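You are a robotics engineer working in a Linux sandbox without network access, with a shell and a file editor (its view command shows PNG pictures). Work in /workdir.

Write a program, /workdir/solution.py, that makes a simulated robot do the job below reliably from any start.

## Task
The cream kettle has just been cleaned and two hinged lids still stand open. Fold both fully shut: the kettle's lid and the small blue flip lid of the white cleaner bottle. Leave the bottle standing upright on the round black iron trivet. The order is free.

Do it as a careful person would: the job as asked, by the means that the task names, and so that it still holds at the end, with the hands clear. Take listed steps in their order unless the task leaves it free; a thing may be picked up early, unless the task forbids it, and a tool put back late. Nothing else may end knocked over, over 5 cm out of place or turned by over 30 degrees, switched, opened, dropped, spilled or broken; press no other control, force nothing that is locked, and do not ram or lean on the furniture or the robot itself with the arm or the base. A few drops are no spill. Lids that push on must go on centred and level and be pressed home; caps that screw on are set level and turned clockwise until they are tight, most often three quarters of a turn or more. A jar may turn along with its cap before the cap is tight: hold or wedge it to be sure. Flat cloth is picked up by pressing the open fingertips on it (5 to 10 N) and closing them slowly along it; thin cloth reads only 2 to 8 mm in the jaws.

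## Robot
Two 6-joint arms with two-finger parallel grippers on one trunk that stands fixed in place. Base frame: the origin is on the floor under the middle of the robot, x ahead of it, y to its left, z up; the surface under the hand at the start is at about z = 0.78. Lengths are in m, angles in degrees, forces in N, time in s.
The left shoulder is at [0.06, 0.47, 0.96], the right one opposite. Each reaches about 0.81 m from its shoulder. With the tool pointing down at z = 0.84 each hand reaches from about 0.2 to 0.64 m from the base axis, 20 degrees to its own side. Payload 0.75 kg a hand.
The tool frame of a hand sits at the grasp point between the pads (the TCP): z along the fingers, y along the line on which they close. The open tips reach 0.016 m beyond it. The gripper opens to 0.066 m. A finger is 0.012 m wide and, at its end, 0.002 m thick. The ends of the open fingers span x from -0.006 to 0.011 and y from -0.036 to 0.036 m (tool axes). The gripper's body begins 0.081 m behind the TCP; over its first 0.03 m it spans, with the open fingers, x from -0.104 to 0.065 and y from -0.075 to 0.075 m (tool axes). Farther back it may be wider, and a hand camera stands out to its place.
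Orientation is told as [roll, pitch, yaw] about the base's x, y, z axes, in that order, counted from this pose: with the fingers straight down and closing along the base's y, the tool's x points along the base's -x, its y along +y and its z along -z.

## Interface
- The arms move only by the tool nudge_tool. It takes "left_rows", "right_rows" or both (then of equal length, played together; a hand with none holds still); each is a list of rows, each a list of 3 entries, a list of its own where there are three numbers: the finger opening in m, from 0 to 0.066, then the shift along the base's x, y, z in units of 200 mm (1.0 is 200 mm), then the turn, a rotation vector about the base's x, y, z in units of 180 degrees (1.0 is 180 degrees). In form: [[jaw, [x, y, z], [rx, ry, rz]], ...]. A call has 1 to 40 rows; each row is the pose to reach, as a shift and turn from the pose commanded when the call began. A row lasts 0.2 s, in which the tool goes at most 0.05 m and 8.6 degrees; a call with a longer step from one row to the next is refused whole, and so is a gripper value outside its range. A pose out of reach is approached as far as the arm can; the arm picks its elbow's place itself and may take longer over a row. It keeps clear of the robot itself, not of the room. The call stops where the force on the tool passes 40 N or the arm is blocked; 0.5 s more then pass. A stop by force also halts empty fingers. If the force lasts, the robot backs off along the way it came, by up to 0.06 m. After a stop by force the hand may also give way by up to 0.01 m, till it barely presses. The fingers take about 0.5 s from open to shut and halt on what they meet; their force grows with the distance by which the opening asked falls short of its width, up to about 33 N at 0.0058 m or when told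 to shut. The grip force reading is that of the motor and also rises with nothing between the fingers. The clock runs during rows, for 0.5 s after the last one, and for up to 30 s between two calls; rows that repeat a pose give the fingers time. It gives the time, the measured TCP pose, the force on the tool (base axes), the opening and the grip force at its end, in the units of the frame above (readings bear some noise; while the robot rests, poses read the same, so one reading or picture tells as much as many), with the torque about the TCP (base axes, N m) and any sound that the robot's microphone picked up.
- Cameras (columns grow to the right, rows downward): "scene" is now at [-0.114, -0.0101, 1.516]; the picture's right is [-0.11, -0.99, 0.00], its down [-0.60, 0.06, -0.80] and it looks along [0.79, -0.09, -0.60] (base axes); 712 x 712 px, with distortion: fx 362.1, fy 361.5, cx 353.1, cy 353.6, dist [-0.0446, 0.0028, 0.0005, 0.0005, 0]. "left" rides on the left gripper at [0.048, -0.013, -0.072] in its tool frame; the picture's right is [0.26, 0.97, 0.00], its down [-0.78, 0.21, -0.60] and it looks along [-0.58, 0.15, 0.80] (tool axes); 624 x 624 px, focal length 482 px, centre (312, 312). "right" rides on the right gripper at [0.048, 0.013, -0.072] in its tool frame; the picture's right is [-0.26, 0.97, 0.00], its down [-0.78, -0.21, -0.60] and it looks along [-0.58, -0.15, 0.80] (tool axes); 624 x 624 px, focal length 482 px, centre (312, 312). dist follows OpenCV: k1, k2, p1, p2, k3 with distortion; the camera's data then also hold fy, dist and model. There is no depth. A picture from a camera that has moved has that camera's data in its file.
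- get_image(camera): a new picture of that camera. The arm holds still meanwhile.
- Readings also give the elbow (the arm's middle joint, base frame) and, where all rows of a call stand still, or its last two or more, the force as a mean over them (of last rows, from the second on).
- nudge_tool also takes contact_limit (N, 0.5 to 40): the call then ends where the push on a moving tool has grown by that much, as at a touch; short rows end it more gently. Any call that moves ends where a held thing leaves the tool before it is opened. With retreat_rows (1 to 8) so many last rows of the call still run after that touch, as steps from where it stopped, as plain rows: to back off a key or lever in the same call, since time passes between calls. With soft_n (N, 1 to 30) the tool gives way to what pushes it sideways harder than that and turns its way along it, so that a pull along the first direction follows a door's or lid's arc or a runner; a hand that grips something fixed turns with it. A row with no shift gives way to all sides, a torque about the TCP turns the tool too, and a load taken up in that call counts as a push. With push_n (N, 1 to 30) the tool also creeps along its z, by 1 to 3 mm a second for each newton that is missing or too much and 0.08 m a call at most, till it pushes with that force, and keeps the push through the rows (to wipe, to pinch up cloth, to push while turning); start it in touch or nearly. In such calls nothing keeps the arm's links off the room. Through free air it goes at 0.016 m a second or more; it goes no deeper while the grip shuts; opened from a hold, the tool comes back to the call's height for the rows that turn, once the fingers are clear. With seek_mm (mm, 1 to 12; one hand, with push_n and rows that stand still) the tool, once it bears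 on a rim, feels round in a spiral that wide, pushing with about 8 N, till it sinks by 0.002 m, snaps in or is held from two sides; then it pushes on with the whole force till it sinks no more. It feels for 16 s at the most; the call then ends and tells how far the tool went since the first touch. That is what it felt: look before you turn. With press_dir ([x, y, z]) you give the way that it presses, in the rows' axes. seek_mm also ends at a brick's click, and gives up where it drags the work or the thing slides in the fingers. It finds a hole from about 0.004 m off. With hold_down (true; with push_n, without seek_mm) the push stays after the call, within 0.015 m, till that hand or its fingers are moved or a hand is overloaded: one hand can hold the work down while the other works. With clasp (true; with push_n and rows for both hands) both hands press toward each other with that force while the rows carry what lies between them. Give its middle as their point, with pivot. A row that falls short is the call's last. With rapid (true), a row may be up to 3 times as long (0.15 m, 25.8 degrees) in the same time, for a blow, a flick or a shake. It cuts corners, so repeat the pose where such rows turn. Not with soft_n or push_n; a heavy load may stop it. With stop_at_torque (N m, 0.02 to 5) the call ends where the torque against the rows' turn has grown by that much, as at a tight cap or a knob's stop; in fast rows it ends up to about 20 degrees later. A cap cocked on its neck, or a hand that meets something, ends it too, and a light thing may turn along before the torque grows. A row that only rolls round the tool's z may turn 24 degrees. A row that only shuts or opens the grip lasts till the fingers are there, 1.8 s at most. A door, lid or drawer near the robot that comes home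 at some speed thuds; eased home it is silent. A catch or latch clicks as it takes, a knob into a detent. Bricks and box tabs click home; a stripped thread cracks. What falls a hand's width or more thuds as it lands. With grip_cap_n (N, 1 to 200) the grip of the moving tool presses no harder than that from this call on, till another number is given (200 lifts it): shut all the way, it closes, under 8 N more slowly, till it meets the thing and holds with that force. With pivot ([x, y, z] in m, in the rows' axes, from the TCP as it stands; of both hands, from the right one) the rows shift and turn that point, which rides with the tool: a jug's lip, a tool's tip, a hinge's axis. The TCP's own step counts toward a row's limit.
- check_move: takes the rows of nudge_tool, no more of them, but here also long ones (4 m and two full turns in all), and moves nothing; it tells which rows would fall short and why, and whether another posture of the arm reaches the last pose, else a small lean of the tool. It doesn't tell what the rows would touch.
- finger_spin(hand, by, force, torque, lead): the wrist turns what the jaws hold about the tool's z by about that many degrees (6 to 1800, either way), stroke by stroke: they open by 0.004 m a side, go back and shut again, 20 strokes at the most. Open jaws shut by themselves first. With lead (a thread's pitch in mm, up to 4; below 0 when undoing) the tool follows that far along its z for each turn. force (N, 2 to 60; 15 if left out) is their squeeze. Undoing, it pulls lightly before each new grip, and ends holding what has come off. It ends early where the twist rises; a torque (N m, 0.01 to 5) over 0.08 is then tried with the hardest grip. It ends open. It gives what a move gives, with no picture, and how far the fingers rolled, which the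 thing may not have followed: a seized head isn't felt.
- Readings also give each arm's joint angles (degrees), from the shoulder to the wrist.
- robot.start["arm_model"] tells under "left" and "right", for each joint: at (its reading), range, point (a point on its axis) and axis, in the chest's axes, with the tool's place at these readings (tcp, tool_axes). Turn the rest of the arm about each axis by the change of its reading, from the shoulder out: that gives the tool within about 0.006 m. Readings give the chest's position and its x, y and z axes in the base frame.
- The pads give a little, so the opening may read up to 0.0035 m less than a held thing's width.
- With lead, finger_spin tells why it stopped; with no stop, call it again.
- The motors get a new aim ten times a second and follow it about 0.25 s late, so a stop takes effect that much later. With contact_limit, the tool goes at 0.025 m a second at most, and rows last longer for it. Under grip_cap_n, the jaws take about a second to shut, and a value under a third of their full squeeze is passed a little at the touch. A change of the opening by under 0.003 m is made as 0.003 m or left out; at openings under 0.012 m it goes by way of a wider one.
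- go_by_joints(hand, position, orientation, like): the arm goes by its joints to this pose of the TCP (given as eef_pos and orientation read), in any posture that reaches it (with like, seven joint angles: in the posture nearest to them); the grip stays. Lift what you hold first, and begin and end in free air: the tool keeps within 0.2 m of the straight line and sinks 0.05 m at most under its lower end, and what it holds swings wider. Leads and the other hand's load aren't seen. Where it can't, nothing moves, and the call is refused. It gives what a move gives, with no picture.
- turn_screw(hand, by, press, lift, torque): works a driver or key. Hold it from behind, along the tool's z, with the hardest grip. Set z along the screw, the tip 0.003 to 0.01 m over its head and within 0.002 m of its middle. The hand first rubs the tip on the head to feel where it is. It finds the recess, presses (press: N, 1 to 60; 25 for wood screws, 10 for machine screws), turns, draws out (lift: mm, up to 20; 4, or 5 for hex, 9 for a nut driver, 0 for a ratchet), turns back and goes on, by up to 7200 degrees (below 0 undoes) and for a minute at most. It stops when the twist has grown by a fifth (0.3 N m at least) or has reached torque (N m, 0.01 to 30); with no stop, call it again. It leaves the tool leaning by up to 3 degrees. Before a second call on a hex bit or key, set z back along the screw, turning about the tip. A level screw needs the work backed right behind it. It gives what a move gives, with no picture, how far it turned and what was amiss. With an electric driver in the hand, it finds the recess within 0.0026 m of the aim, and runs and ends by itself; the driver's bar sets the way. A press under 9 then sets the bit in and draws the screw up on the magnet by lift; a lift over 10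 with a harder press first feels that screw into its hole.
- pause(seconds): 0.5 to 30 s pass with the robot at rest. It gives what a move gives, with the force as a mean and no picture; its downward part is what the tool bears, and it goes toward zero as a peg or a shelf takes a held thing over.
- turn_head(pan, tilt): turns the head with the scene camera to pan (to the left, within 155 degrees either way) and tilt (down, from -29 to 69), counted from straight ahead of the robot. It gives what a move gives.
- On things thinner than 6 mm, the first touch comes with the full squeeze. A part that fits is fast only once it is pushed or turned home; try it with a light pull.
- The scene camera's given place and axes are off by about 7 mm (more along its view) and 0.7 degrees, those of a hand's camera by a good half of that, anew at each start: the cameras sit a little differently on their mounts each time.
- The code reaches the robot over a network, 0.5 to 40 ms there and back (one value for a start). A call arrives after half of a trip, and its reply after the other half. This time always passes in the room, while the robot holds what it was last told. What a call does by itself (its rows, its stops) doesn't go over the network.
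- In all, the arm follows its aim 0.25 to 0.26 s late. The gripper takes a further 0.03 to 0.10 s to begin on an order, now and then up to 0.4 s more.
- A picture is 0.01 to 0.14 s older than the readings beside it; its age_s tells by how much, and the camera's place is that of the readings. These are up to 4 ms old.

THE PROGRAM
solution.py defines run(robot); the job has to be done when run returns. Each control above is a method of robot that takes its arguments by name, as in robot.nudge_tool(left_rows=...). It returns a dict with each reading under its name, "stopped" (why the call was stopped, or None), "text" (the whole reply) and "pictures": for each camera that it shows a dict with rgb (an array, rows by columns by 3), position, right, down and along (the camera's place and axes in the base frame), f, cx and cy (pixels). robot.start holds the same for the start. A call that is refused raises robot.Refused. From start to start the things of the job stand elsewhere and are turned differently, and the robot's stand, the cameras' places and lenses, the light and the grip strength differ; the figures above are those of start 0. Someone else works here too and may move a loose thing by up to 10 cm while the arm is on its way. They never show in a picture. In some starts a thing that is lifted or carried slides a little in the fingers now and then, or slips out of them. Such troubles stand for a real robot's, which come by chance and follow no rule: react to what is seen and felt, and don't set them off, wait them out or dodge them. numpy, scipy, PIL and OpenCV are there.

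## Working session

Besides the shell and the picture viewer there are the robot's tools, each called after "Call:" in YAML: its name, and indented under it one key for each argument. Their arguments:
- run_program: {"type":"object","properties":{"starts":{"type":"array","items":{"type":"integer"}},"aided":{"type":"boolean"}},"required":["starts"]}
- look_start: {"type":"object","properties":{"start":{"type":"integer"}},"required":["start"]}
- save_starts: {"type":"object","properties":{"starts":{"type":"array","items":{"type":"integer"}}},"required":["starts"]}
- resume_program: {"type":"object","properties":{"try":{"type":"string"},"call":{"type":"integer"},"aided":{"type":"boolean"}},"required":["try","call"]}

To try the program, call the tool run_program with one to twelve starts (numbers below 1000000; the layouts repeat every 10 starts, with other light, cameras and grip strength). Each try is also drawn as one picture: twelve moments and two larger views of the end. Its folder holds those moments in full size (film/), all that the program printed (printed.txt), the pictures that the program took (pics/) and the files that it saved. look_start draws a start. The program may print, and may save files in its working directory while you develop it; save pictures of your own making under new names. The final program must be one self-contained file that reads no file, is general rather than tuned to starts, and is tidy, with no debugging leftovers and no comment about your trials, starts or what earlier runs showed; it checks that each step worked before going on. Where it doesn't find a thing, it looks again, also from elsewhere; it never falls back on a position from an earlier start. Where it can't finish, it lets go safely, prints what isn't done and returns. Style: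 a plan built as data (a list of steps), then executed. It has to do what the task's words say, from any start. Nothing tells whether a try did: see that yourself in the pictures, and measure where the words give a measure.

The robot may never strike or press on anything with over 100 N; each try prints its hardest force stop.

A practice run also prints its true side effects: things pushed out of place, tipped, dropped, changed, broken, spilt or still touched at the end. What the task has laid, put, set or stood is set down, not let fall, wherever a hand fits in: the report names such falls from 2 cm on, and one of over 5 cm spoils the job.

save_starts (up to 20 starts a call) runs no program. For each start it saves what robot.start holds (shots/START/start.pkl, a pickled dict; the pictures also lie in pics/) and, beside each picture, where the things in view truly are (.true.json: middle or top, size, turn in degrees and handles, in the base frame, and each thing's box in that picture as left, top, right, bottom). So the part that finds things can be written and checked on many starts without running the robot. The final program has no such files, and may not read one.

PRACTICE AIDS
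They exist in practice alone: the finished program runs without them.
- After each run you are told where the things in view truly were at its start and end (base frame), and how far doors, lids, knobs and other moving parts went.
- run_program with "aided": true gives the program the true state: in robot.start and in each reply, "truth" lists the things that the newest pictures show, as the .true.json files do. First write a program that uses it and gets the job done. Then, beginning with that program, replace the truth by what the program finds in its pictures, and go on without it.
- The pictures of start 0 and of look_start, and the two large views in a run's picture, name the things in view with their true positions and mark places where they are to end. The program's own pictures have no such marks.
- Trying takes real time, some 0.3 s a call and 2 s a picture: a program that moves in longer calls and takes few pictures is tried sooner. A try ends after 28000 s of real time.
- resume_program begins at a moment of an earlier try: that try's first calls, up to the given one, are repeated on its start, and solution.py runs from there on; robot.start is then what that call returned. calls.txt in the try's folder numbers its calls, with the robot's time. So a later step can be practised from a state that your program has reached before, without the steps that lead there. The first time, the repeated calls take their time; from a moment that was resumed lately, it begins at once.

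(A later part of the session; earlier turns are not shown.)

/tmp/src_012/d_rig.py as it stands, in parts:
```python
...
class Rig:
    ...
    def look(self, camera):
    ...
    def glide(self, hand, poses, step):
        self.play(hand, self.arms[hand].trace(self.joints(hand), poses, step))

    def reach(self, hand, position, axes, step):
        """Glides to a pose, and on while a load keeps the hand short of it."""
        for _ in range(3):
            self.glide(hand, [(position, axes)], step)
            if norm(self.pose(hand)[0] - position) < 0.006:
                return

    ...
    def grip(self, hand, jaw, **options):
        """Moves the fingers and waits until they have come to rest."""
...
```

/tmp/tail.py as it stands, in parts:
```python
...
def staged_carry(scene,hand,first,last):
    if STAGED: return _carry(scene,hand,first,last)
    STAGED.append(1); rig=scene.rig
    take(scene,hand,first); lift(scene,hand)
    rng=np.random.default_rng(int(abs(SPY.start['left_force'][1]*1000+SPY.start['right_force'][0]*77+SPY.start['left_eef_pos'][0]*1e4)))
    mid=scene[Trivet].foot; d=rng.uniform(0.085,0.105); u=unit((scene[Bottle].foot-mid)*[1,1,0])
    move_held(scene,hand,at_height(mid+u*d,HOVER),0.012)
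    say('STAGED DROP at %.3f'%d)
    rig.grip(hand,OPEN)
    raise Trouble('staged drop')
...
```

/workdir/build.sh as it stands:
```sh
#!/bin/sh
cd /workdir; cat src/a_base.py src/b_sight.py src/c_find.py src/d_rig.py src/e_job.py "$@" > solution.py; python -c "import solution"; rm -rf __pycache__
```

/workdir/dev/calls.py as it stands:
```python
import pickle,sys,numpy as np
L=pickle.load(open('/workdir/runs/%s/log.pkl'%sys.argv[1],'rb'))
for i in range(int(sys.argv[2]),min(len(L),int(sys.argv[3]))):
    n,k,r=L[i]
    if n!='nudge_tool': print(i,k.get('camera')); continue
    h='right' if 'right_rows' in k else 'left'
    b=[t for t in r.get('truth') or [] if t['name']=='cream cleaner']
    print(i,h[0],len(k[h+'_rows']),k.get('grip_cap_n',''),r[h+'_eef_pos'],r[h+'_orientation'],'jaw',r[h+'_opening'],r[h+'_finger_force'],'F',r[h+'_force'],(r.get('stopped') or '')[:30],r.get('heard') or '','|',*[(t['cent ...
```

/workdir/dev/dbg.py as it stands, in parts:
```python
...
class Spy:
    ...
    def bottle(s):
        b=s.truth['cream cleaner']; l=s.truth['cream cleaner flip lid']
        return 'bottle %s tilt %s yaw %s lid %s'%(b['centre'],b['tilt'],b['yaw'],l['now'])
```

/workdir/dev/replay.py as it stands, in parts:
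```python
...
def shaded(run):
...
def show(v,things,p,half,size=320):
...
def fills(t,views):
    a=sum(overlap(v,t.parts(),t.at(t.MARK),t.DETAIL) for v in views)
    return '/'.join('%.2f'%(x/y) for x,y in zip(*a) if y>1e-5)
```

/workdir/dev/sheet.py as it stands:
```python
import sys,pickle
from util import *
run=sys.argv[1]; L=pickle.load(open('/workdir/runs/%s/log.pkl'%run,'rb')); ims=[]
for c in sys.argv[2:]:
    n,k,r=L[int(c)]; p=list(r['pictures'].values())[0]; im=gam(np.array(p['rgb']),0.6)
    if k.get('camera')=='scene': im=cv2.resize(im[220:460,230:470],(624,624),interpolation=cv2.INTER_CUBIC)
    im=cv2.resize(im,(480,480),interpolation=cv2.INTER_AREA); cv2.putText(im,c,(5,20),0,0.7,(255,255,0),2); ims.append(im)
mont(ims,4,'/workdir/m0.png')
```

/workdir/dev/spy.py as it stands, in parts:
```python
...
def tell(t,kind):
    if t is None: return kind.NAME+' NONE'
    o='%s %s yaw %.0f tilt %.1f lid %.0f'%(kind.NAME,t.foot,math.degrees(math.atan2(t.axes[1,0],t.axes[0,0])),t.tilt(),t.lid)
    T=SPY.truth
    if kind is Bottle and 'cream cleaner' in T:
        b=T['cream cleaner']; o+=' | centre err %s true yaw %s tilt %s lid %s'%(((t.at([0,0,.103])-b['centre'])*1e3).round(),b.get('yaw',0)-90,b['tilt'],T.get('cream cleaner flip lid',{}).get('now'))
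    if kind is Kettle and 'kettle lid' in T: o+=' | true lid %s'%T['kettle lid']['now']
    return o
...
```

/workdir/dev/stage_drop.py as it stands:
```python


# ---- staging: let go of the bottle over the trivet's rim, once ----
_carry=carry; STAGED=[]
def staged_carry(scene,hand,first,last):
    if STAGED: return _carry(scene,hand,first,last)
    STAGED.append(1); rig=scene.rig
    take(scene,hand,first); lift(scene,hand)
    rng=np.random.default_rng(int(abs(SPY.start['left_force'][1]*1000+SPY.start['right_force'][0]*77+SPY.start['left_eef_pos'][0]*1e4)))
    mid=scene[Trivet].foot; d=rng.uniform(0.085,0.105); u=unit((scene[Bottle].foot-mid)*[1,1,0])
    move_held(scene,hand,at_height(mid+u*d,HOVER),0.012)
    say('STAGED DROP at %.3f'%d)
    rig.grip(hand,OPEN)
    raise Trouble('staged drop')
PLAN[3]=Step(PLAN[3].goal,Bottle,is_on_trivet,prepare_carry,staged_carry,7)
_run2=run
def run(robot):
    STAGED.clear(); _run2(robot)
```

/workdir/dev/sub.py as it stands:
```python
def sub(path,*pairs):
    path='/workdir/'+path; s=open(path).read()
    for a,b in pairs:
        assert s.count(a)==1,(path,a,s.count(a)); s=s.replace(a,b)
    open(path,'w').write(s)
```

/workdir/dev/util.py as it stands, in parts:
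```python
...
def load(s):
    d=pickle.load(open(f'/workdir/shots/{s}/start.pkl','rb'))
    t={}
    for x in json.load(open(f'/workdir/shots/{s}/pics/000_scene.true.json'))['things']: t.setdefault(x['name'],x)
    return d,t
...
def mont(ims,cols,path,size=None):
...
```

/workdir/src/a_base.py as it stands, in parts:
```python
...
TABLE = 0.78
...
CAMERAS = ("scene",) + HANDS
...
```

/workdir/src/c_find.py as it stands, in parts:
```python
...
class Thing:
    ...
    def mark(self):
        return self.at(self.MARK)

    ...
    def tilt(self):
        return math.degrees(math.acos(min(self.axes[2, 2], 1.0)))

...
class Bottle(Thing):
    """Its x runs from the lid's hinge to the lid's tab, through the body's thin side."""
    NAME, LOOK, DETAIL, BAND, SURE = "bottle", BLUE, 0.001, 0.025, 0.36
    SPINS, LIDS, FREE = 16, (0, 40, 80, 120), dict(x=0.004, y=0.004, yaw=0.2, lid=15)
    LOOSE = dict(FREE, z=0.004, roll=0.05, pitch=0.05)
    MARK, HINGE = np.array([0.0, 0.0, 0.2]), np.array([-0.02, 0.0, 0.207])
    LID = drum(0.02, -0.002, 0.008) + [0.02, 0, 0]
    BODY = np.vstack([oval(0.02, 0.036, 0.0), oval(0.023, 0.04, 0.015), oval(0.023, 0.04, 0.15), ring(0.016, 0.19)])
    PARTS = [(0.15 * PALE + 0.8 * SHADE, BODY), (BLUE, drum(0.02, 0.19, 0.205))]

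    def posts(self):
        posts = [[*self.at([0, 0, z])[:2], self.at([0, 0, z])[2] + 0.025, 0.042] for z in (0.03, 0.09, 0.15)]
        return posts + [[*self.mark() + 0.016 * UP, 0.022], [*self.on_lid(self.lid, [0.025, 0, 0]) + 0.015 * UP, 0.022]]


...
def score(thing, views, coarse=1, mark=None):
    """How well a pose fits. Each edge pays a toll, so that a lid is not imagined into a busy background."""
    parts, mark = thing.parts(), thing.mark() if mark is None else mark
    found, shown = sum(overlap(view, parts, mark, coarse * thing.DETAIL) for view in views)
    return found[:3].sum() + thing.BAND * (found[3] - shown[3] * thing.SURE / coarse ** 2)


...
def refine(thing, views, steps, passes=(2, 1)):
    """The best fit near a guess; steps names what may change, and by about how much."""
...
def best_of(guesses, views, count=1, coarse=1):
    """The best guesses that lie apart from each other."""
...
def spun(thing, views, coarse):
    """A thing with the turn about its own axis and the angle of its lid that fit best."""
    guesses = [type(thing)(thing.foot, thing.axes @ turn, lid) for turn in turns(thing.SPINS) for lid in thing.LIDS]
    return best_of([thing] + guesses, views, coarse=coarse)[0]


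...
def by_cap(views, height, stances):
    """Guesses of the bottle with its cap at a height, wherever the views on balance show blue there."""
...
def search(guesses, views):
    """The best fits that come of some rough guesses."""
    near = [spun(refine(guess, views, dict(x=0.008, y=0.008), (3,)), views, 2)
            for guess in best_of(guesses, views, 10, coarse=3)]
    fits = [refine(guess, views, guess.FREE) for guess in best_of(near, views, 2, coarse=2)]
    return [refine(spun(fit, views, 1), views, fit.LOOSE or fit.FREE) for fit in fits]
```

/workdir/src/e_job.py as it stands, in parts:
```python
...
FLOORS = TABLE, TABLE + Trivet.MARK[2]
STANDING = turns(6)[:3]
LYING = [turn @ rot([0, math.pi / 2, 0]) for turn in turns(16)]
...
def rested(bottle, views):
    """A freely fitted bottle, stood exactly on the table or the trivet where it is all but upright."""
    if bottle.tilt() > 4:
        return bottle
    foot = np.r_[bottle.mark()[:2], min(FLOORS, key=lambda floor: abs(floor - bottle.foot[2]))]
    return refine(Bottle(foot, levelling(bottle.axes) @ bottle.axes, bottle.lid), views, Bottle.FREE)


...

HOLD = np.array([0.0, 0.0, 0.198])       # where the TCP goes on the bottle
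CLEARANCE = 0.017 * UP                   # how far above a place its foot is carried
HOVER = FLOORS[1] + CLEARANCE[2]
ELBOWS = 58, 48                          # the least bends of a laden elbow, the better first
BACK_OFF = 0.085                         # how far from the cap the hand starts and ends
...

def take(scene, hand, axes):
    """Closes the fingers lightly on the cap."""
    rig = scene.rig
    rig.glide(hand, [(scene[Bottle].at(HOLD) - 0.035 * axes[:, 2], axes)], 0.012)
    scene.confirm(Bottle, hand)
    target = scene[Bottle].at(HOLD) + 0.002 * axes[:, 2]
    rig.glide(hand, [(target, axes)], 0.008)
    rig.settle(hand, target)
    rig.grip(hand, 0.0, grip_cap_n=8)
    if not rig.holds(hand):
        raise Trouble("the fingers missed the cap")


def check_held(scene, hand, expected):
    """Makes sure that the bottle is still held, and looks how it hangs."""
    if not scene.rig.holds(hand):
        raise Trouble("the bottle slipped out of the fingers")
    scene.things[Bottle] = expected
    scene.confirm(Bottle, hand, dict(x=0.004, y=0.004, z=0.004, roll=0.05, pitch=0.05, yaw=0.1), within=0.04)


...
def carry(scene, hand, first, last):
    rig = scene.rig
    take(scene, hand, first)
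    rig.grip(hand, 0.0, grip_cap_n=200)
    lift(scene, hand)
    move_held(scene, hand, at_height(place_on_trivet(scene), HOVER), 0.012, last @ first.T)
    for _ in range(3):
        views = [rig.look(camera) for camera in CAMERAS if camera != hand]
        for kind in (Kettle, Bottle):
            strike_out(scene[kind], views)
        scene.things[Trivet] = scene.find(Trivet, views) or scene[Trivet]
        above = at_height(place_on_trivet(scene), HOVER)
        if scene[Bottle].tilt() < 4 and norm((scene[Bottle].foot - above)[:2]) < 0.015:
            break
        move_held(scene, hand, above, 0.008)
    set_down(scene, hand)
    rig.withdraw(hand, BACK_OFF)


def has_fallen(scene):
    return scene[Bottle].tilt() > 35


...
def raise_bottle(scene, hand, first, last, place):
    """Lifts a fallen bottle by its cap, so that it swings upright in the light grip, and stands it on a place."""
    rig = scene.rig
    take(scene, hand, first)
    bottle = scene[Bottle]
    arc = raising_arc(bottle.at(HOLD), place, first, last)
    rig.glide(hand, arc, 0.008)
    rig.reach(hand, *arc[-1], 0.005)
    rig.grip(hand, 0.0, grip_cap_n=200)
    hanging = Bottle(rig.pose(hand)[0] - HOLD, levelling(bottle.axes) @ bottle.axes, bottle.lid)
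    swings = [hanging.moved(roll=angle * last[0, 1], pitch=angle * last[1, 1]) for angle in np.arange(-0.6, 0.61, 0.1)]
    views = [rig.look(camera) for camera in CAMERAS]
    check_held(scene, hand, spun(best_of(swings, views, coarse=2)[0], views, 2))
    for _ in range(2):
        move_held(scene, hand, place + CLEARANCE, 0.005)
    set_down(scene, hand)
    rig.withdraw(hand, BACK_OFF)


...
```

```bash
cd /workdir; for s in 40 41 42 43; do echo == $s; awk '/trivet right/{f=1} f' runs/014_start$s/notes.txt | cut -c1-190 | grep -v "^\[[0-9]*\] {" | grep -v "press\|find 2\|find 3 [tk]" | sed 's/the commanded.*//; s/centre err//; s/ \+/ /g' | tail -n +4; done
```

```text
== 40
[64] close 7.6mm bottle [ 0.5017 -0.214 0.8102] yaw -113 tilt 3.6 lid 0 | [ 9. 1. -4.] true yaw -123.0 tilt 4 lid -0.0 edges 0.65 of 0.14 jaw 0.0370
[67] close 2.3mm bottle [ 0.4834 -0.0701 0.8192] yaw -111 tilt 1.7 lid 0 | [ 9. 2. -3.] true yaw -124.0 tilt 2 lid -0.0 edges 0.73 of 0.13 jaw 0.0372
[67] STAGED DROP at 0.095
[73] find 3 bottle [ 0.4579 -0.11 0.8044] yaw 3 tilt 91.1 lid 0 | [ 4. -1. -1.] true yaw -79.0 tilt 90 lid 0.0 edges 0.65 of 0.67 5.5s
[73] STEP the bottle is upright right [22. 28. 85. -4. 68. 98.] lean 0 0.0s
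[76] close 1.4mm bottle [ 0.4575 -0.1103 0.8044] yaw 3 tilt 91.1 lid 0 | [ 5. -1. -1.] true yaw -79.0 tilt 90 lid 0.0 edges 0.58 of 0.34 jaw 0.0660
[79] close 4.7mm bottle [ 0.4605 -0.1077 0.8044] yaw 1 tilt 91.1 lid 0 | [ 4. 1. -1.] true yaw -79.0 tilt 90 lid 0.0 edges 0.56 of 0.28 jaw 0.0660
[83] stopped in row 33 (right hand): the held thing left the tool; 
[88] find 3 bottle [ 0.4574 -0.1355 0.78 ] yaw 107 tilt 0.0 lid 0 | [3. 1. 0.] true yaw -75.0 tilt 0 lid -0.0 edges 0.55 of 0.57 3.3s
[88] STEP the bottle stands on the trivet right [ 42. -7. 117. -4. 21. -2.] lean 50 0.0s
[91] close 1.9mm bottle [ 0.4592 -0.1363 0.78 ] yaw 106 tilt 0.0 lid 0 | [ 5. -0. 0.] true yaw -75.0 tilt 0 lid -0.0 edges 0.52 of 0.27 jaw 0.0660
[94] close 0.9mm bottle [ 0.4589 -0.1354 0.78 ] yaw 104 tilt 0.0 lid 0 | [5. 1. 0.] true yaw -75.0 tilt 0 lid -0.0 edges 0.49 of 0.19 jaw 0.0660
[104] close 5.5mm bottle [ 0.4635 -0.1382 0.8154] yaw 99 tilt 2.2 lid 0 | [ 7. 2. -3.] true yaw -79.0 tilt 2 lid 0.1 edges 0.65 of 0.13 jaw 0.0378
[107] close 0.8mm bottle [0.4679 0.0037 0.8155] yaw 108 tilt 0.3 lid 0 | [ 6. 2. -2.] true yaw -70.0 tilt 3 lid 0.1 edges 0.74 of 0.12 jaw 0.0378
[119] find 3 bottle [0.4714 0.0056 0.798 ] yaw 108 tilt 0.0 lid 0 | [3. 1. 0.] true yaw -73.0 tilt 0 lid -0.0 edges 0.55 of 0.56 2.7s
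== 41
[61] stopped in row 4 (right hand): the held thing left the tool; 
[74] find 3 bottle [ 0.3178 -0.2235 0.78 ] yaw -1 tilt 0.0 lid 0 | [-1. 3. 0.] true yaw 1.0 tilt 0 lid -0.0 edges 0.58 of 0.37 3.1s
[74] STEP the bottle stands on the trivet right [ 43. -28. 125. 1. 52. -5.] lean 30 0.0s
[77] close 1.3mm bottle [ 0.3188 -0.2245 0.78 ] yaw 2 tilt 0.0 lid 0 | [-0. 3. 0.] true yaw 1.0 tilt 0 lid -0.0 edges 0.61 of 0.31 jaw 0.0655
[80] close 0.4mm bottle [ 0.3191 -0.2242 0.78 ] yaw 3 tilt 0.0 lid 0 | [0. 3. 0.] true yaw 1.0 tilt 0 lid -0.0 edges 0.60 of 0.23 jaw 0.0655
[89] close 8.1mm bottle [ 0.3266 -0.2277 0.8087] yaw 3 tilt 2.1 lid 0 | [ 1. 3. -1.] true yaw -4.0 tilt 2 lid 0.2 edges 0.67 of 0.15 jaw 0.0378
[92] close 1.4mm bottle [ 0.4729 -0.0329 0.8124] yaw -2 tilt 1.4 lid 0 | [ 3. 3. -5.] true yaw 0.0 tilt 1 lid 0.3 edges 0.75 of 0.16 jaw 0.0378
[106] find 3 bottle [ 0.4704 -0.0301 0.798 ] yaw 2 tilt 0.0 lid 0 | [1. 4. 0.] true yaw 1.0 tilt 0 lid -0.0 edges 0.56 of 0.57 3.2s
== 42
[66] close 4.9mm bottle [ 0.4962 -0.2938 0.8119] yaw 65 tilt 2.2 lid 0 | [ 4. 1. -3.] true yaw 61.0 tilt 3 lid -0.0 edges 0.61 of 0.15 jaw 0.0382
[70] close 1.2mm bottle [ 0.4791 -0.2137 0.8148] yaw 64 tilt 1.1 lid 0 | [ 4. 0. -2.] true yaw 61.0 tilt 2 lid -0.0 edges 0.68 of 0.14 jaw 0.0382
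[70] STAGED DROP at 0.086
[76] find 3 bottle [ 0.4784 -0.2611 0.8018] yaw 19 tilt 89.0 lid 128 | [ 1. -1. 1.] true yaw -258.0 tilt 90 lid 0.0 edges 0.63 of 0.68 7.0s
[76] STEP the bottle is upright right [ 2. 25. 89. -1. 68. 76.] lean 0 0.0s
[79] close 3.6mm bottle [ 0.4809 -0.2637 0.8018] yaw 19 tilt 89.0 lid 136 | [ 4. -4. 1.] true yaw -258.0 tilt 90 lid 0.0 edges 0.45 of 0.37 jaw 0.0660
[82] close 2.5mm bottle [ 0.479 -0.2615 0.8018] yaw 19 tilt 89.0 lid 140 | [ 2. -2. 1.] true yaw -258.0 tilt 90 lid 0.0 edges 0.43 of 0.30 jaw 0.0660
[93] close 7.2mm bottle [ 0.4826 -0.2711 0.7909] yaw -61 tilt 5.5 lid 120 | [ 8. -8. -8.] true yaw -258.0 tilt 0 lid -0.0 edges 0.30 of 0.21 jaw 0.0361
[96] confirm FAILED bottle [ 0.4845 -0.2883 0.794 ] yaw -63 tilt 0.5 lid 120 | [ 9. -8. -7.] true yaw -258.0 tilt 5 lid -0.0 edges 0.28 of 0.20 0.8mm
[108] find 3 bottle [ 0.4812 -0.2894 0.78 ] yaw 101 tilt 0.0 lid 0 | [3. 1. 0.] true yaw -257.0 tilt 0 lid -0.0 edges 0.57 of 0.57 2.8s
[108] STEP the bottle stands on the trivet right [ 24. -14. 118. -1. 37. -5.] lean 40 0.0s
[111] close 0.4mm bottle [ 0.4815 -0.2897 0.78 ] yaw 101 tilt 0.0 lid 0 | [3. 0. 0.] true yaw -257.0 tilt 0 lid -0.0 edges 0.59 of 0.28 jaw 0.0660
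[114] close 0.3mm bottle [ 0.4815 -0.29 0.78 ] yaw 100 tilt 0.0 lid 0 | [ 4. -0. 0.] true yaw -257.0 tilt 0 lid -0.0 edges 0.56 of 0.19 jaw 0.0660
[124] close 4.3mm bottle [ 0.4826 -0.2815 0.8134] yaw 104 tilt 2.8 lid 0 | [ 5. 0. -3.] true yaw -254.0 tilt 3 lid -0.0 edges 0.63 of 0.15 jaw 0.0380
[127] close 2.3mm bottle [ 0.4567 -0.1281 0.816 ] yaw 123 tilt 0.4 lid 0 | [ 7. 1. -4.] true yaw -236.0 tilt 2 lid -0.0 edges 0.74 of 0.14 jaw 0.0380
[140] find 3 bottle [ 0.4549 -0.1258 0.798 ] yaw 125 tilt 0.0 lid 0 | [4. 0. 0.] true yaw -236.0 tilt 0 lid -0.0 edges 0.61 of 0.57 3.3s
== 43
[64] close 3.5mm bottle [ 0.472 -0.194 0.812] yaw -38 tilt 3.7 lid 0 | [ 5. -2. -1.] true yaw -32.0 tilt 5 lid 0.2 edges 0.66 of 0.14 jaw 0.0389
[67] close 4.9mm bottle [ 0.4784 -0.0738 0.8167] yaw -35 tilt 1.0 lid 0 | [ 8. 0. -4.] true yaw -32.0 tilt 3 lid 0.1 edges 0.63 of 0.15 jaw 0.0387
[67] STAGED DROP at 0.096
[73] find 3 bottle [ 0.5021 -0.1115 0.8031] yaw -4 tilt 90.9 lid 0 | [ 3. -4. -2.] true yaw -83.0 tilt 90 lid 0.0 edges 0.65 of 0.68 5.6s
[73] STEP the bottle is upright right [ 20. 32. 77. -0. 71. 103.] lean 0 0.0s
[76] close 2.7mm bottle [ 0.5027 -0.1141 0.8031] yaw -4 tilt 90.9 lid 0 | [ 4. -6. -2.] true yaw -83.0 tilt 90 lid 0.0 edges 0.53 of 0.36 jaw 0.0657
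[79] close 4.0mm bottle [ 0.5043 -0.1109 0.8031] yaw -6 tilt 90.9 lid 0 | [ 3. -3. -2.] true yaw -83.0 tilt 90 lid 0.0 edges 0.62 of 0.28 jaw 0.0657
[83] stopped in row 30 (right hand): the held thing left the tool; 
[88] find 3 bottle [ 0.4991 -0.1357 0.8056] yaw 176 tilt 91.7 lid 0 | [ 2. -2. -0.] true yaw -78.0 tilt 90 lid 0.0 edges 0.66 of 0.68 2.8s
[88] STEP the bottle is upright right [17. 34. 73. -0. 72. 94.] lean 0 0.0s
[91] close 2.6mm bottle [ 0.5017 -0.1376 0.8056] yaw 175 tilt 91.7 lid 0 | [ 4. -4. -0.] true yaw -78.0 tilt 90 lid 0.0 edges 0.55 of 0.36 jaw 0.0660
[94] close 3.2mm bottle [ 0.5052 -0.1379 0.8056] yaw 173 tilt 91.7 lid 13 | [ 4. -5. -0.] true yaw -78.0 tilt 90 lid 0.0 edges 0.54 of 0.30 jaw 0.0660
[101] stopped in row 32 (right hand): the held thing left the tool; 
[106] find 3 bottle [ 0.4956 -0.1369 0.78 ] yaw 108 tilt 0.0 lid 0 | [ 4. -1. 0.] true yaw -74.0 tilt 0 lid -0.0 edges 0.55 of 0.57 3.3s
[106] STEP the bottle stands on the trivet right [ 38. -2. 112. -0. 20. 1.] lean 50 0.0s
[109] close 1.4mm bottle [ 0.497 -0.1368 0.78 ] yaw 104 tilt 0.0 lid 0 | [ 5. -1. 0.] true yaw -74.0 tilt 0 lid -0.0 edges 0.53 of 0.27 jaw 0.0660
[112] close 0.5mm bottle [ 0.4974 -0.1367 0.78 ] yaw 105 tilt 0.0 lid 0 | [ 5. -1. 0.] true yaw -74.0 tilt 0 lid -0.0 edges 0.60 of 0.19 jaw 0.0660
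[121] close 1.5mm bottle [ 0.4974 -0.1341 0.8134] yaw 104 tilt 0.4 lid 0 | [ 3. -0. -1.] true yaw -78.0 tilt 2 lid -0.0 edges 0.66 of 0.13 jaw 0.0357
[125] close 1.5mm bottle [0.4718 0.0115 0.8144] yaw 109 tilt 0.5 lid 0 | [ 5. 1. -1.] true yaw -66.0 tilt 2 lid -0.0 edges 0.74 of 0.12 jaw 0.0357
[137] find 3 bottle [0.4738 0.0106 0.798 ] yaw -68 tilt 0.0 lid 0 | [ 4. -0. 0.] true yaw -69.0 tilt 0 lid -0.0 edges 0.52 of 0.56 3.0s
```

```bash
cd /workdir/dev; python calls.py 014_start41 50 66; echo; python calls.py 014_start41 80 92; echo; python calls.py 013_start41 56 66; echo; python calls.py 014_start40 79 85; python sheet.py 014_start42 74 75 76 78 81 89 90 91
```

```text
50 left
51 right
52 r 11  [0.2873, -0.252, 1.0546] [-1.5, -32.6, 48.1] jaw 0.066 0.2 F [2.6, 4.2, 7.2]   | ([0.319, -0.227, 0.883], 94.0, 0)
53 right
54 scene
55 r 6  [0.3021, -0.2352, 1.0018] [-0.9, -30.9, 47.0] jaw 0.066 0.0 F [-1.6, -1.1, 5.4]   | ([0.319, -0.227, 0.883], 94.0, 0)
56 right
57 scene
58 r 6  [0.3183, -0.2245, 0.9745] [-1.2, -31.2, 47.4] jaw 0.066 0.0 F [-1.1, 0.1, 6.6]   | ([0.319, -0.227, 0.883], 94.0, 0)
59 r 4 8 [0.3189, -0.2246, 0.9741] [-1.4, -31.3, 47.1] jaw 0.0445 7.9 F [-0.4, -1.9, 6.7]   | ([0.319, -0.227, 0.883], 94.0, 0)
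60 r 4 8 [0.319, -0.2246, 0.9741] [-1.4, -31.3, 47.1] jaw 0.0445 7.4 F [-0.9, -2.8, 6.6]   | ([0.319, -0.227, 0.883], 94.0, 0)
61 r 8  [0.3163, -0.2258, 0.9871] [-1.3, -30.2, 47.5] jaw 0.0393 8.6 F [-1.2, -1.5, 0.0] stopped in row 4 (right hand):  | ([0.318, -0.228, 0.883], 93.0, 1)
62 r 3  [0.319, -0.2248, 0.9872] [-1.6, -31.2, 47.7] jaw 0.0393 9.3 F [-1.2, -1.1, 13.9]   | ([0.32, -0.227, 0.883], 93.0, 0)
63 r 2  [0.3191, -0.2245, 0.9848] [-1.8, -31.7, 47.9] jaw 0.0393 8.5 F [-0.4, -0.6, 16.3]   | ([0.319, -0.227, 0.883], 92.0, 0)
64 r 2  [0.3194, -0.2243, 0.9807] [-1.7, -31.9, 47.8] jaw 0.039 7.9 F [0.9, -0.1, 18.0]   | ([0.319, -0.227, 0.883], 92.0, 0)
65 r 2  [0.3202, -0.2234, 0.9803] [-1.5, -32.6, 47.4] jaw 0.0392 8.3 F [0.9, -1.0, 21.2]   | ([0.32, -0.226, 0.883], 92.0, 1)

80 scene
81 r 6  [0.3187, -0.2245, 0.9749] [-1.1, -31.2, 47.0] jaw 0.0655 0.1 F [-0.1, 0.3, 7.6]   | ([0.319, -0.227, 0.883], 91.0, 0)
82 r 4 8 [0.3188, -0.2245, 0.9729] [-1.1, -31.3, 47.0] jaw 0.0447 8.9 F [1.0, 0.0, 4.3]   | ([0.319, -0.227, 0.883], 91.0, 0)
83 r 4 8 [0.3188, -0.2245, 0.9729] [-1.1, -31.3, 47.0] jaw 0.0447 9.0 F [0.5, 1.4, 4.2]   | ([0.319, -0.227, 0.883], 91.0, 0)
84 r 4 200 [0.3188, -0.2244, 0.9731] [-1.1, -31.4, 47.1] jaw 0.044 30.0 F [-4.7, -2.1, -0.4]   | ([0.319, -0.227, 0.883], 91.0, 0)
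85 r 4 200 [0.3187, -0.2244, 0.9732] [-1.1, -31.3, 47.0] jaw 0.044 29.5 F [-2.7, -2.0, 0.3]   | ([0.319, -0.227, 0.883], 91.0, 0)
86 r 9  [0.3159, -0.2256, 0.998] [-0.7, -29.4, 47.1] jaw 0.0378 29.0 F [3.0, 2.2, -18.0]   | ([0.315, -0.233, 0.901], 87.0, 2)
87 r 4  [0.3201, -0.2236, 1.0095] [-1.1, -31.6, 46.8] jaw 0.0378 29.0 F [2.9, 1.4, -15.0]   | ([0.322, -0.229, 0.913], 86.0, 2)
88 right
89 scene
90 r 22  [0.4709, -0.033, 1.0176] [1.1, -31.2, 49.6] jaw 0.0378 29.4 F [-18.6, -20.1, -14.5]   | ([0.468, -0.037, 0.919], 90.0, 1)
91 right

56 r 6  [0.3008, -0.2386, 1.0035] [-2.4, -41.5, 48.1] jaw 0.066 0.0 F [-2.0, 1.0, 7.6]   | ([0.319, -0.227, 0.883], 94.0, 0)
57 right
58 scene
59 r 6  [0.3175, -0.2267, 0.9767] [-2.0, -41.4, 47.4] jaw 0.066 0.1 F [-1.5, 0.2, 7.0]   | ([0.319, -0.227, 0.883], 94.0, 0)
60 r 4 8 [0.3184, -0.2266, 0.9758] [-1.9, -41.6, 46.9] jaw 0.0427 8.9 F [0.1, -0.4, 6.5]   | ([0.319, -0.227, 0.883], 94.0, 0)
61 r 4 8 [0.3184, -0.2266, 0.9758] [-1.9, -41.6, 47.0] jaw 0.0427 8.6 F [-0.5, 0.9, 6.9]   | ([0.319, -0.227, 0.883], 94.0, 0)
62 r 4 200 [0.3185, -0.2264, 0.9761] [-1.8, -41.7, 46.8] jaw 0.0419 28.9 F [-3.9, -1.0, 3.2]   | ([0.319, -0.227, 0.883], 94.0, 0)
63 r 4 200 [0.3186, -0.2263, 0.9763] [-1.7, -41.7, 46.8] jaw 0.0416 27.6 F [-2.3, -0.7, 3.1]   | ([0.319, -0.227, 0.883], 94.0, 0)
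64 r 8  [0.3154, -0.2281, 0.9989] [-1.8, -39.6, 46.9] jaw 0.0367 31.5 F [4.1, 1.5, -18.3]   | ([0.315, -0.233, 0.902], 92.0, 1)
65 r 4  [0.3201, -0.2245, 1.0115] [-1.8, -41.8, 47.6] jaw 0.0367 31.2 F [0.8, 4.4, -16.9]   | ([0.322, -0.227, 0.914], 93.0, 2)

79 scene
80 r 6  [0.4928, -0.3037, 0.796] [-0.3, -3.5, -73.3] jaw 0.066 0.0 F [4.3, -0.3, 7.0]   | ([0.474, -0.21, 0.803], 11.0, 90)
81 r 4 8 [0.4916, -0.3035, 0.7957] [-0.5, -3.5, -73.4] jaw 0.0356 5.4 F [1.0, 0.2, 7.7]   | ([0.474, -0.211, 0.803], 10.0, 90)
82 r 4 8 [0.4916, -0.3035, 0.7957] [-0.4, -3.5, -73.4] jaw 0.0356 5.7 F [0.6, 2.0, 8.1]   | ([0.474, -0.211, 0.803], 10.0, 90)
83 r 40  [0.4694, -0.1882, 0.9789] [0.4, 19.8, -74.5] jaw 0.0044 0.1 F [-2.2, -0.8, -0.7] stopped in row 33 (right hand)  | ([0.456, -0.142, 0.884], 15.0, 3)
84 r 9  [0.4779, -0.2227, 1.0533] [-0.3, 19.4, -75.4] jaw 0.0 21.6 F [-0.1, 1.7, -8.6]   | ([0.454, -0.135, 0.883], 15.0, 0)
```

View /workdir/m0.png

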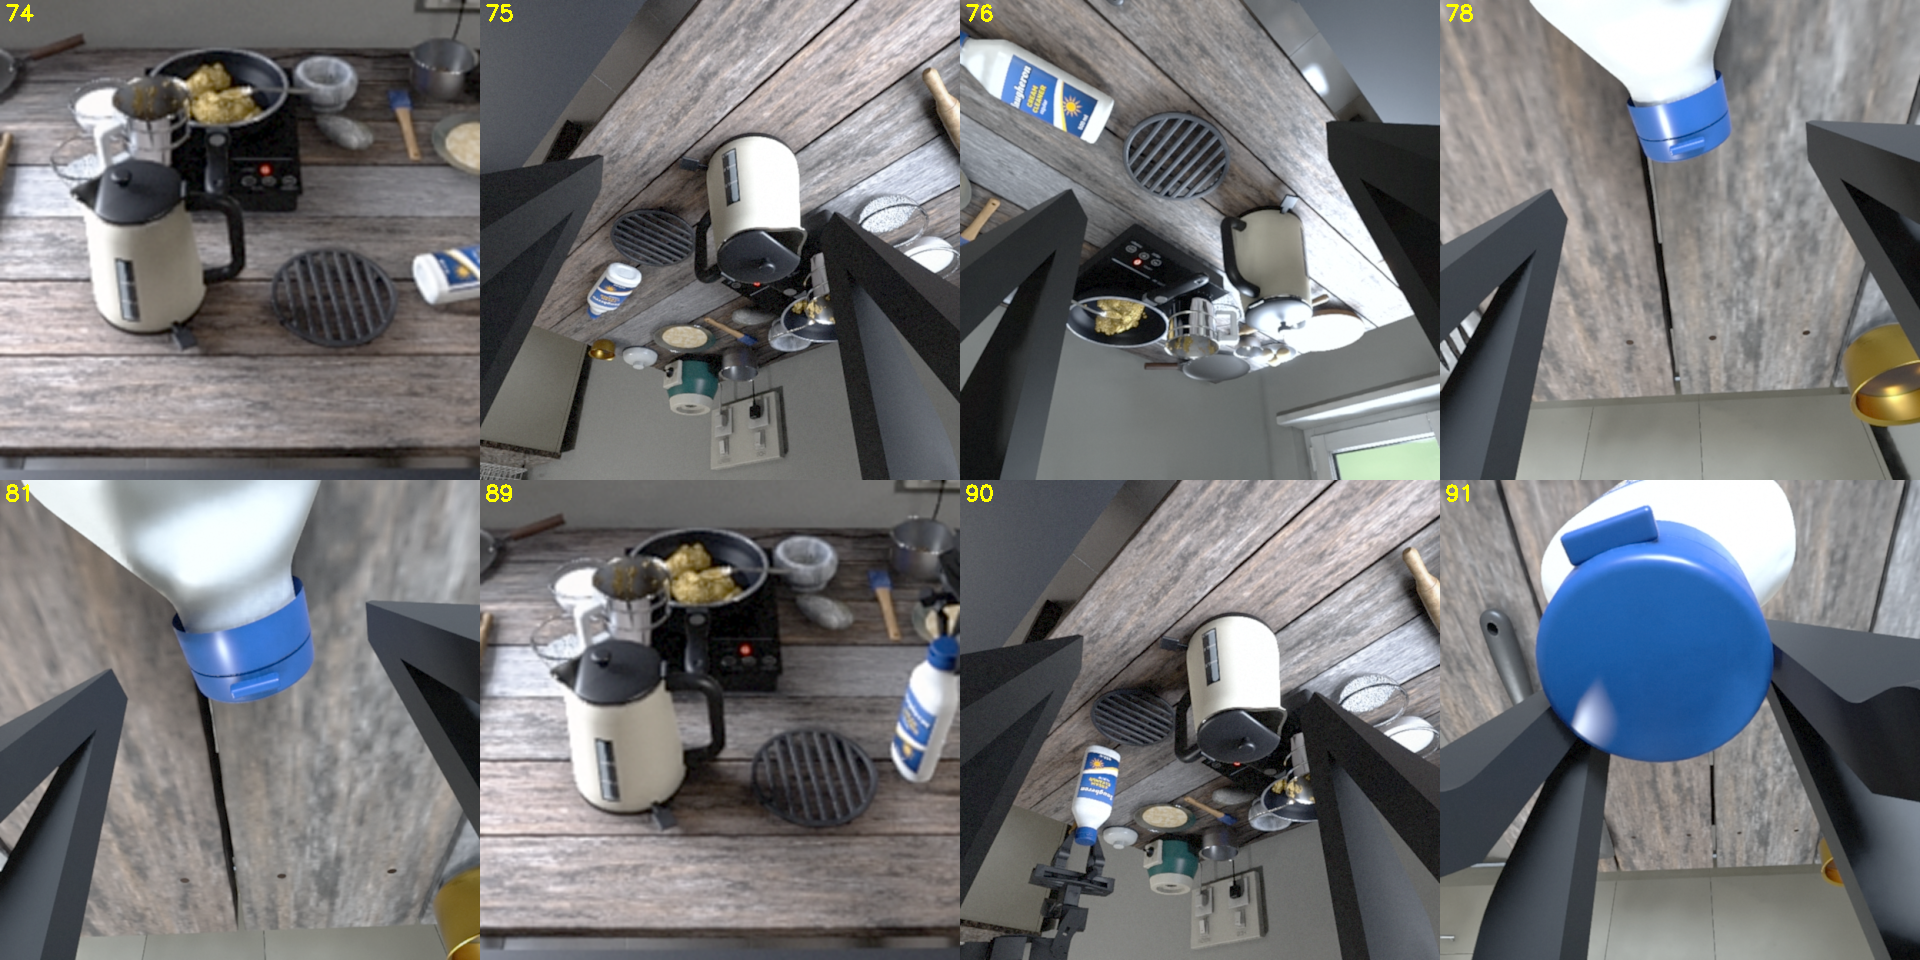

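```bash
cd /workdir/dev; python - <<'E'
import pickle,numpy as np,glob,math
for f in sorted(glob.glob('/workdir/runs/01[0-4]_*/log.pkl')):
    L=pickle.load(open(f,'rb'))
    for i,(n,k,r) in enumerate(L):
        if k.get('grip_cap_n')==200 and L[i+1][1].get('grip_cap_n') is None and L[i+1][0]=='nudge_tool':
            h='right' if 'right_rows' in k else 'left'
            def st(r):
                b=[t for t in r['truth'] if t['name']=='cream cleaner'][0]; l=[t for t in r['truth'] if 'flip lid' in t['name']]
                return b,'jaw %.1f dz %.1f lid %s'%(r[h+'_opening']*1e3,(r[h+'_eef_pos'][2]-b['centre'][2]+.103)*1e3,l and l[0]['now'])
            b,o=st(r)
            if b['tilt']>10: continue
            j=i+1
            while L[j+1][0]=='nudge_tool' and j<i+3: j+=1
            ori=r[h+'_orientation']
            print(f[14:25],'F %.0f lean %.0f rel yaw %3.0f'%(r[h+'_finger_force'],-ori[1],(b['yaw']-ori[2])%180),o,'->',st(L[j][2])[1])
E
```

```text
010_start0/ F 32 lean 39 rel yaw 109 jaw 35.8 dz 193.5 lid -0.0 -> jaw 35.8 dz 193.0 lid -0.0
011_start21 F 26 lean 42 rel yaw  45 jaw 38.4 dz 197.3 lid -0.0 -> jaw 36.1 dz 198.3 lid -0.0
011_start22 F 31 lean 39 rel yaw 121 jaw 37.1 dz 194.4 lid -0.0 -> jaw 36.5 dz 194.7 lid -0.0
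011_start23 F 21 lean 40 rel yaw  20 jaw 38.7 dz 195.1 lid -0.0 -> jaw 38.3 dz 195.2 lid -0.0
011_start24 F 27 lean 40 rel yaw  80 jaw 36.5 dz 197.0 lid -0.0 -> jaw 36.5 dz 198.0 lid -0.0
011_start25 F 22 lean 42 rel yaw 157 jaw 39.4 dz 198.1 lid -0.0 -> jaw 38.9 dz 198.0 lid -0.0
011_start26 F 29 lean 40 rel yaw  49 jaw 36.9 dz 194.8 lid -0.0 -> jaw 36.5 dz 194.8 lid -0.0
012_start27 F 31 lean 39 rel yaw  57 jaw 38.1 dz 193.7 lid -0.0 -> jaw 37.9 dz 193.9 lid -0.0
012_start28 F 32 lean 41 rel yaw  34 jaw 38.0 dz 200.6 lid -0.0 -> jaw 0.0 dz 313.4 lid -0.0
012_start29 F 28 lean 42 rel yaw  65 jaw 37.8 dz 204.2 lid -0.0 -> jaw 37.4 dz 205.5 lid -0.0
012_start30 F 20 lean 39 rel yaw 109 jaw 37.2 dz 193.8 lid -0.0 -> jaw 36.4 dz 195.2 lid -0.0
012_start32 F 30 lean 39 rel yaw 121 jaw 38.2 dz 196.0 lid -0.0 -> jaw 38.2 dz 195.5 lid -0.0
012_start33 F 22 lean 41 rel yaw  21 jaw 39.2 dz 197.0 lid -0.0 -> jaw 38.7 dz 198.0 lid -0.0
012_start34 F 32 lean 40 rel yaw  79 jaw 37.3 dz 197.8 lid -0.0 -> jaw 37.0 dz 198.8 lid -0.0
012_start36 F 32 lean 40 rel yaw  46 jaw 38.1 dz 197.3 lid -0.0 -> jaw 38.1 dz 197.9 lid -0.0
013_start40 F 27 lean 39 rel yaw 108 jaw 36.0 dz 193.8 lid -0.0 -> jaw 36.0 dz 193.6 lid -0.0
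013_start41 F 28 lean 42 rel yaw  47 jaw 41.6 dz 196.3 lid -0.0 -> jaw 36.7 dz 200.5 lid -0.0
013_start42 F 32 lean 37 rel yaw 122 jaw 37.2 dz 195.5 lid -0.0 -> jaw 37.2 dz 196.1 lid -0.0
013_start43 F 32 lean 39 rel yaw  19 jaw 38.2 dz 195.1 lid -0.0 -> jaw 38.2 dz 195.1 lid -0.0
014_start40 F 23 lean 49 rel yaw 142 jaw 37.8 dz 192.4 lid -0.0 -> jaw 37.8 dz 192.2 lid 0.1
014_start41 F 30 lean 31 rel yaw  44 jaw 44.0 dz 193.2 lid -0.0 -> jaw 37.8 dz 199.5 lid 0.2
014_start42 F 31 lean 40 rel yaw 161 jaw 39.0 dz 193.2 lid -0.0 -> jaw 38.0 dz 192.2 lid -0.0
014_start43 F 31 lean 50 rel yaw 160 jaw 38.9 dz 198.6 lid -0.0 -> jaw 35.7 dz 198.4 lid -0.0
```

```bash
cd /workdir/dev; cat > t27.py <<'E'
exec(open('replay.py').read())
exec(open('/workdir/src/d_rig.py').read()); exec(open('/workdir/src/e_job.py').read())
L,V,arms=shaded('014_start42')
W=[v for v in V if v.call in(74,75,76)]
F=search(by_cap(W,TABLE+.028,LYING),W); f=best_of(F,W)[0]
g=refine(Bottle(f.foot,f.axes,0),W,dict(x=.004,y=.004,z=.004,roll=.05,pitch=.05))
for t in (f,g): print(t.foot,t.lid,score(t,W),[fills(t,[v]) for v in W])
mont([show(v,[t],t.mark(),0.08,400) for t in (f,g) for v in W],3,'/workdir/m0.png')
E
python t27.py
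```

```text
014_start42 errors [ 0.3  0.   0.1  0.  -1.7  1.4] [ 6.6 -0.3 -2.4] [-0.6 -0.1  0.1  1.2 -0.7  5.1] [-2.9 -1.   1. ]
[ 0.4788 -0.2612  0.8011] 111.33584480952844 0.009998629421946277 ['-0.05/0.63/0.58', '0.20/0.64/0.67', '0.73/0.67/0.66']
[ 0.4785 -0.26    0.8028] 0.0 0.010641193021101284 ['0.32/0.64/0.62', '0.02/0.66/0.64', '0.37/0.68/0.69']
```

View /workdir/m0.png

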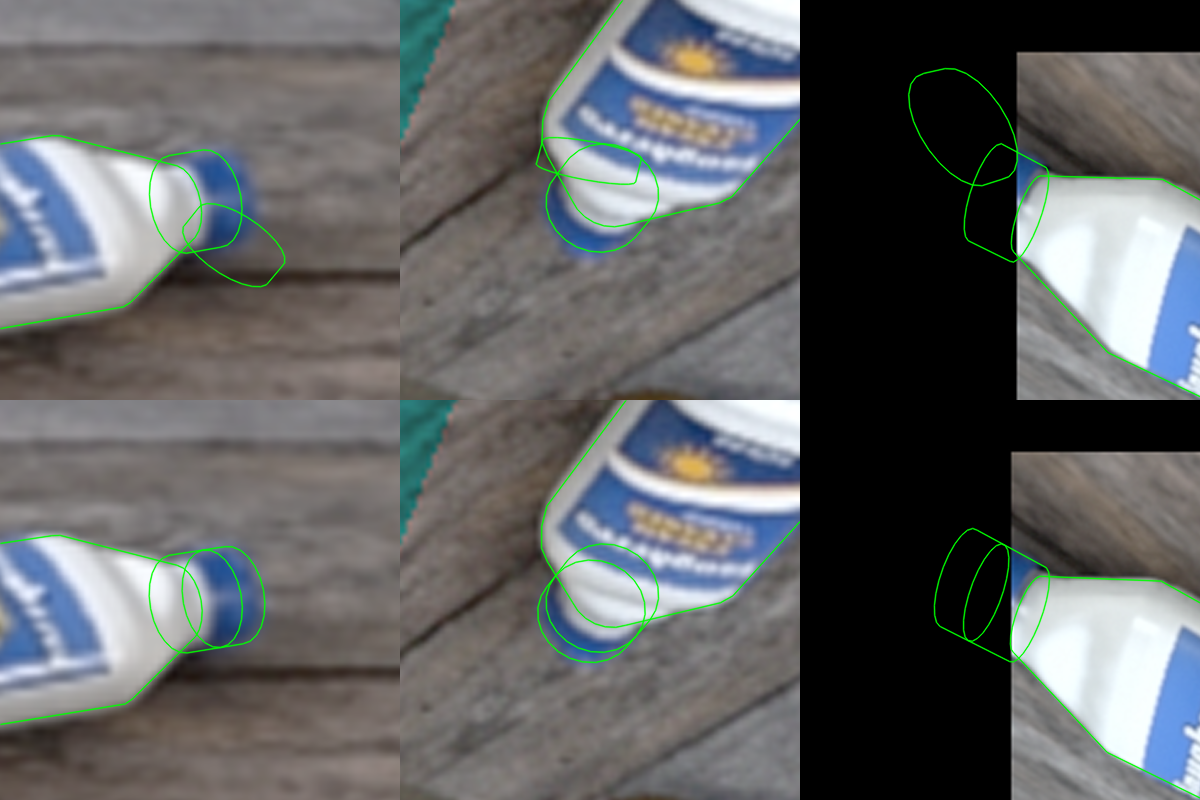

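```bash
cd /workdir; python - <<'E'
exec(open('dev/sub.py').read())
sub('src/c_find.py',
('''    LOOSE = dict(FREE, z=0.004, roll=0.05, pitch=0.05)
''','''    POSE = dict(x=0.004, y=0.004, z=0.004, roll=0.05, pitch=0.05, yaw=0.15)
    LOOSE = dict(POSE, lid=15)
'''))
sub('src/e_job.py',
('''    """A freely fitted bottle, stood exactly on the table or the trivet where it is all but upright."""
''','''    """A freely fitted bottle, stood exactly on the table or the trivet where it is all but upright.

    The lid of a fallen one is left for later, as it cannot be judged against the table."""
    if bottle.tilt() > FALLEN:
        return refine(Bottle(bottle.foot, bottle.axes), views, Bottle.POSE)
'''),
('''STANDING = turns''','''FALLEN = 35                                     # the tilt from which the bottle counts as fallen
STANDING = turns'''),
('scene[Bottle].tilt() > 35','scene[Bottle].tilt() > FALLEN'),
('HOLD = np.array([0.0, 0.0, 0.198]) ','HOLD = np.array([0.0, 0.0, 0.2])   '),
('''def take(scene, hand, axes):
    """Closes the fingers lightly on the cap."""
''','''def take(scene, hand, axes, squeeze):
    """Closes the fingers on the cap, gently at first."""
'''),
('''    rig.grip(hand, 0.0, grip_cap_n=8)
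''','''    rig.grip(hand, 0.0, grip_cap_n=8)
    rig.grip(hand, 0.0, grip_cap_n=squeeze)
'''),
('''    take(scene, hand, first)
    rig.grip(hand, 0.0, grip_cap_n=200)
    lift''','''    take(scene, hand, first, FIRM)
    lift'''),
('''    take(scene, hand, first)
    bottle''','''    take(scene, hand, first, SWIVELLING)
    bottle'''),
('''    rig.grip(hand, 0.0, grip_cap_n=200)
    hanging''','''    rig.grip(hand, 0.0, grip_cap_n=FIRM)
    hanging'''),
('''    views = [rig.look(camera) for camera in CAMERAS]
    check_held(scene, hand, spun(best_of(swings, views, coarse=2)[0], views, 2))
''','''    check_held(scene, hand, best_of(swings, [rig.look(camera) for camera in CAMERAS], coarse=2)[0])
'''),
('''dict(x=0.004, y=0.004, z=0.004, roll=0.05, pitch=0.05, yaw=0.1), within''','''Bottle.POSE, within'''),
('''ELBOWS = 58''','''FIRM, SWIVELLING = 200, 14               # grips that hold the bottle fast, and that let it swing
ELBOWS = 58'''),
('''    rig.glide(hand, arc, 0.008)
    rig.reach(hand, *arc[-1], 0.005)
''','''    rig.glide(hand, arc, 0.008)
'''),
)
sub('dev/stage_drop.py',('take(scene,hand,first);','take(scene,hand,first,FIRM);'))
E
cat dev/spy.py dev/stage_drop.py > /tmp/tail.py; ./build.sh /tmp/tail.py
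cat > dev/tail.sh <<'E'
for r in "$@"; do echo == $r; awk '/STAGED|Setback|stopped/{f=1} f' /workdir/runs/$r/notes.txt | cut -c1-190 | grep -v "^\[[0-9]*\] {" | grep -v "press\|find 2\|find 3 [tk]" | sed 's/the commanded.*//; s/centre err//; s/ \+/ /g; s/ edges//; s/ of 0\.[0-9]*//' | awk '/trivet right/{exit} {print}'; done
E
```

```text
(no output)
```

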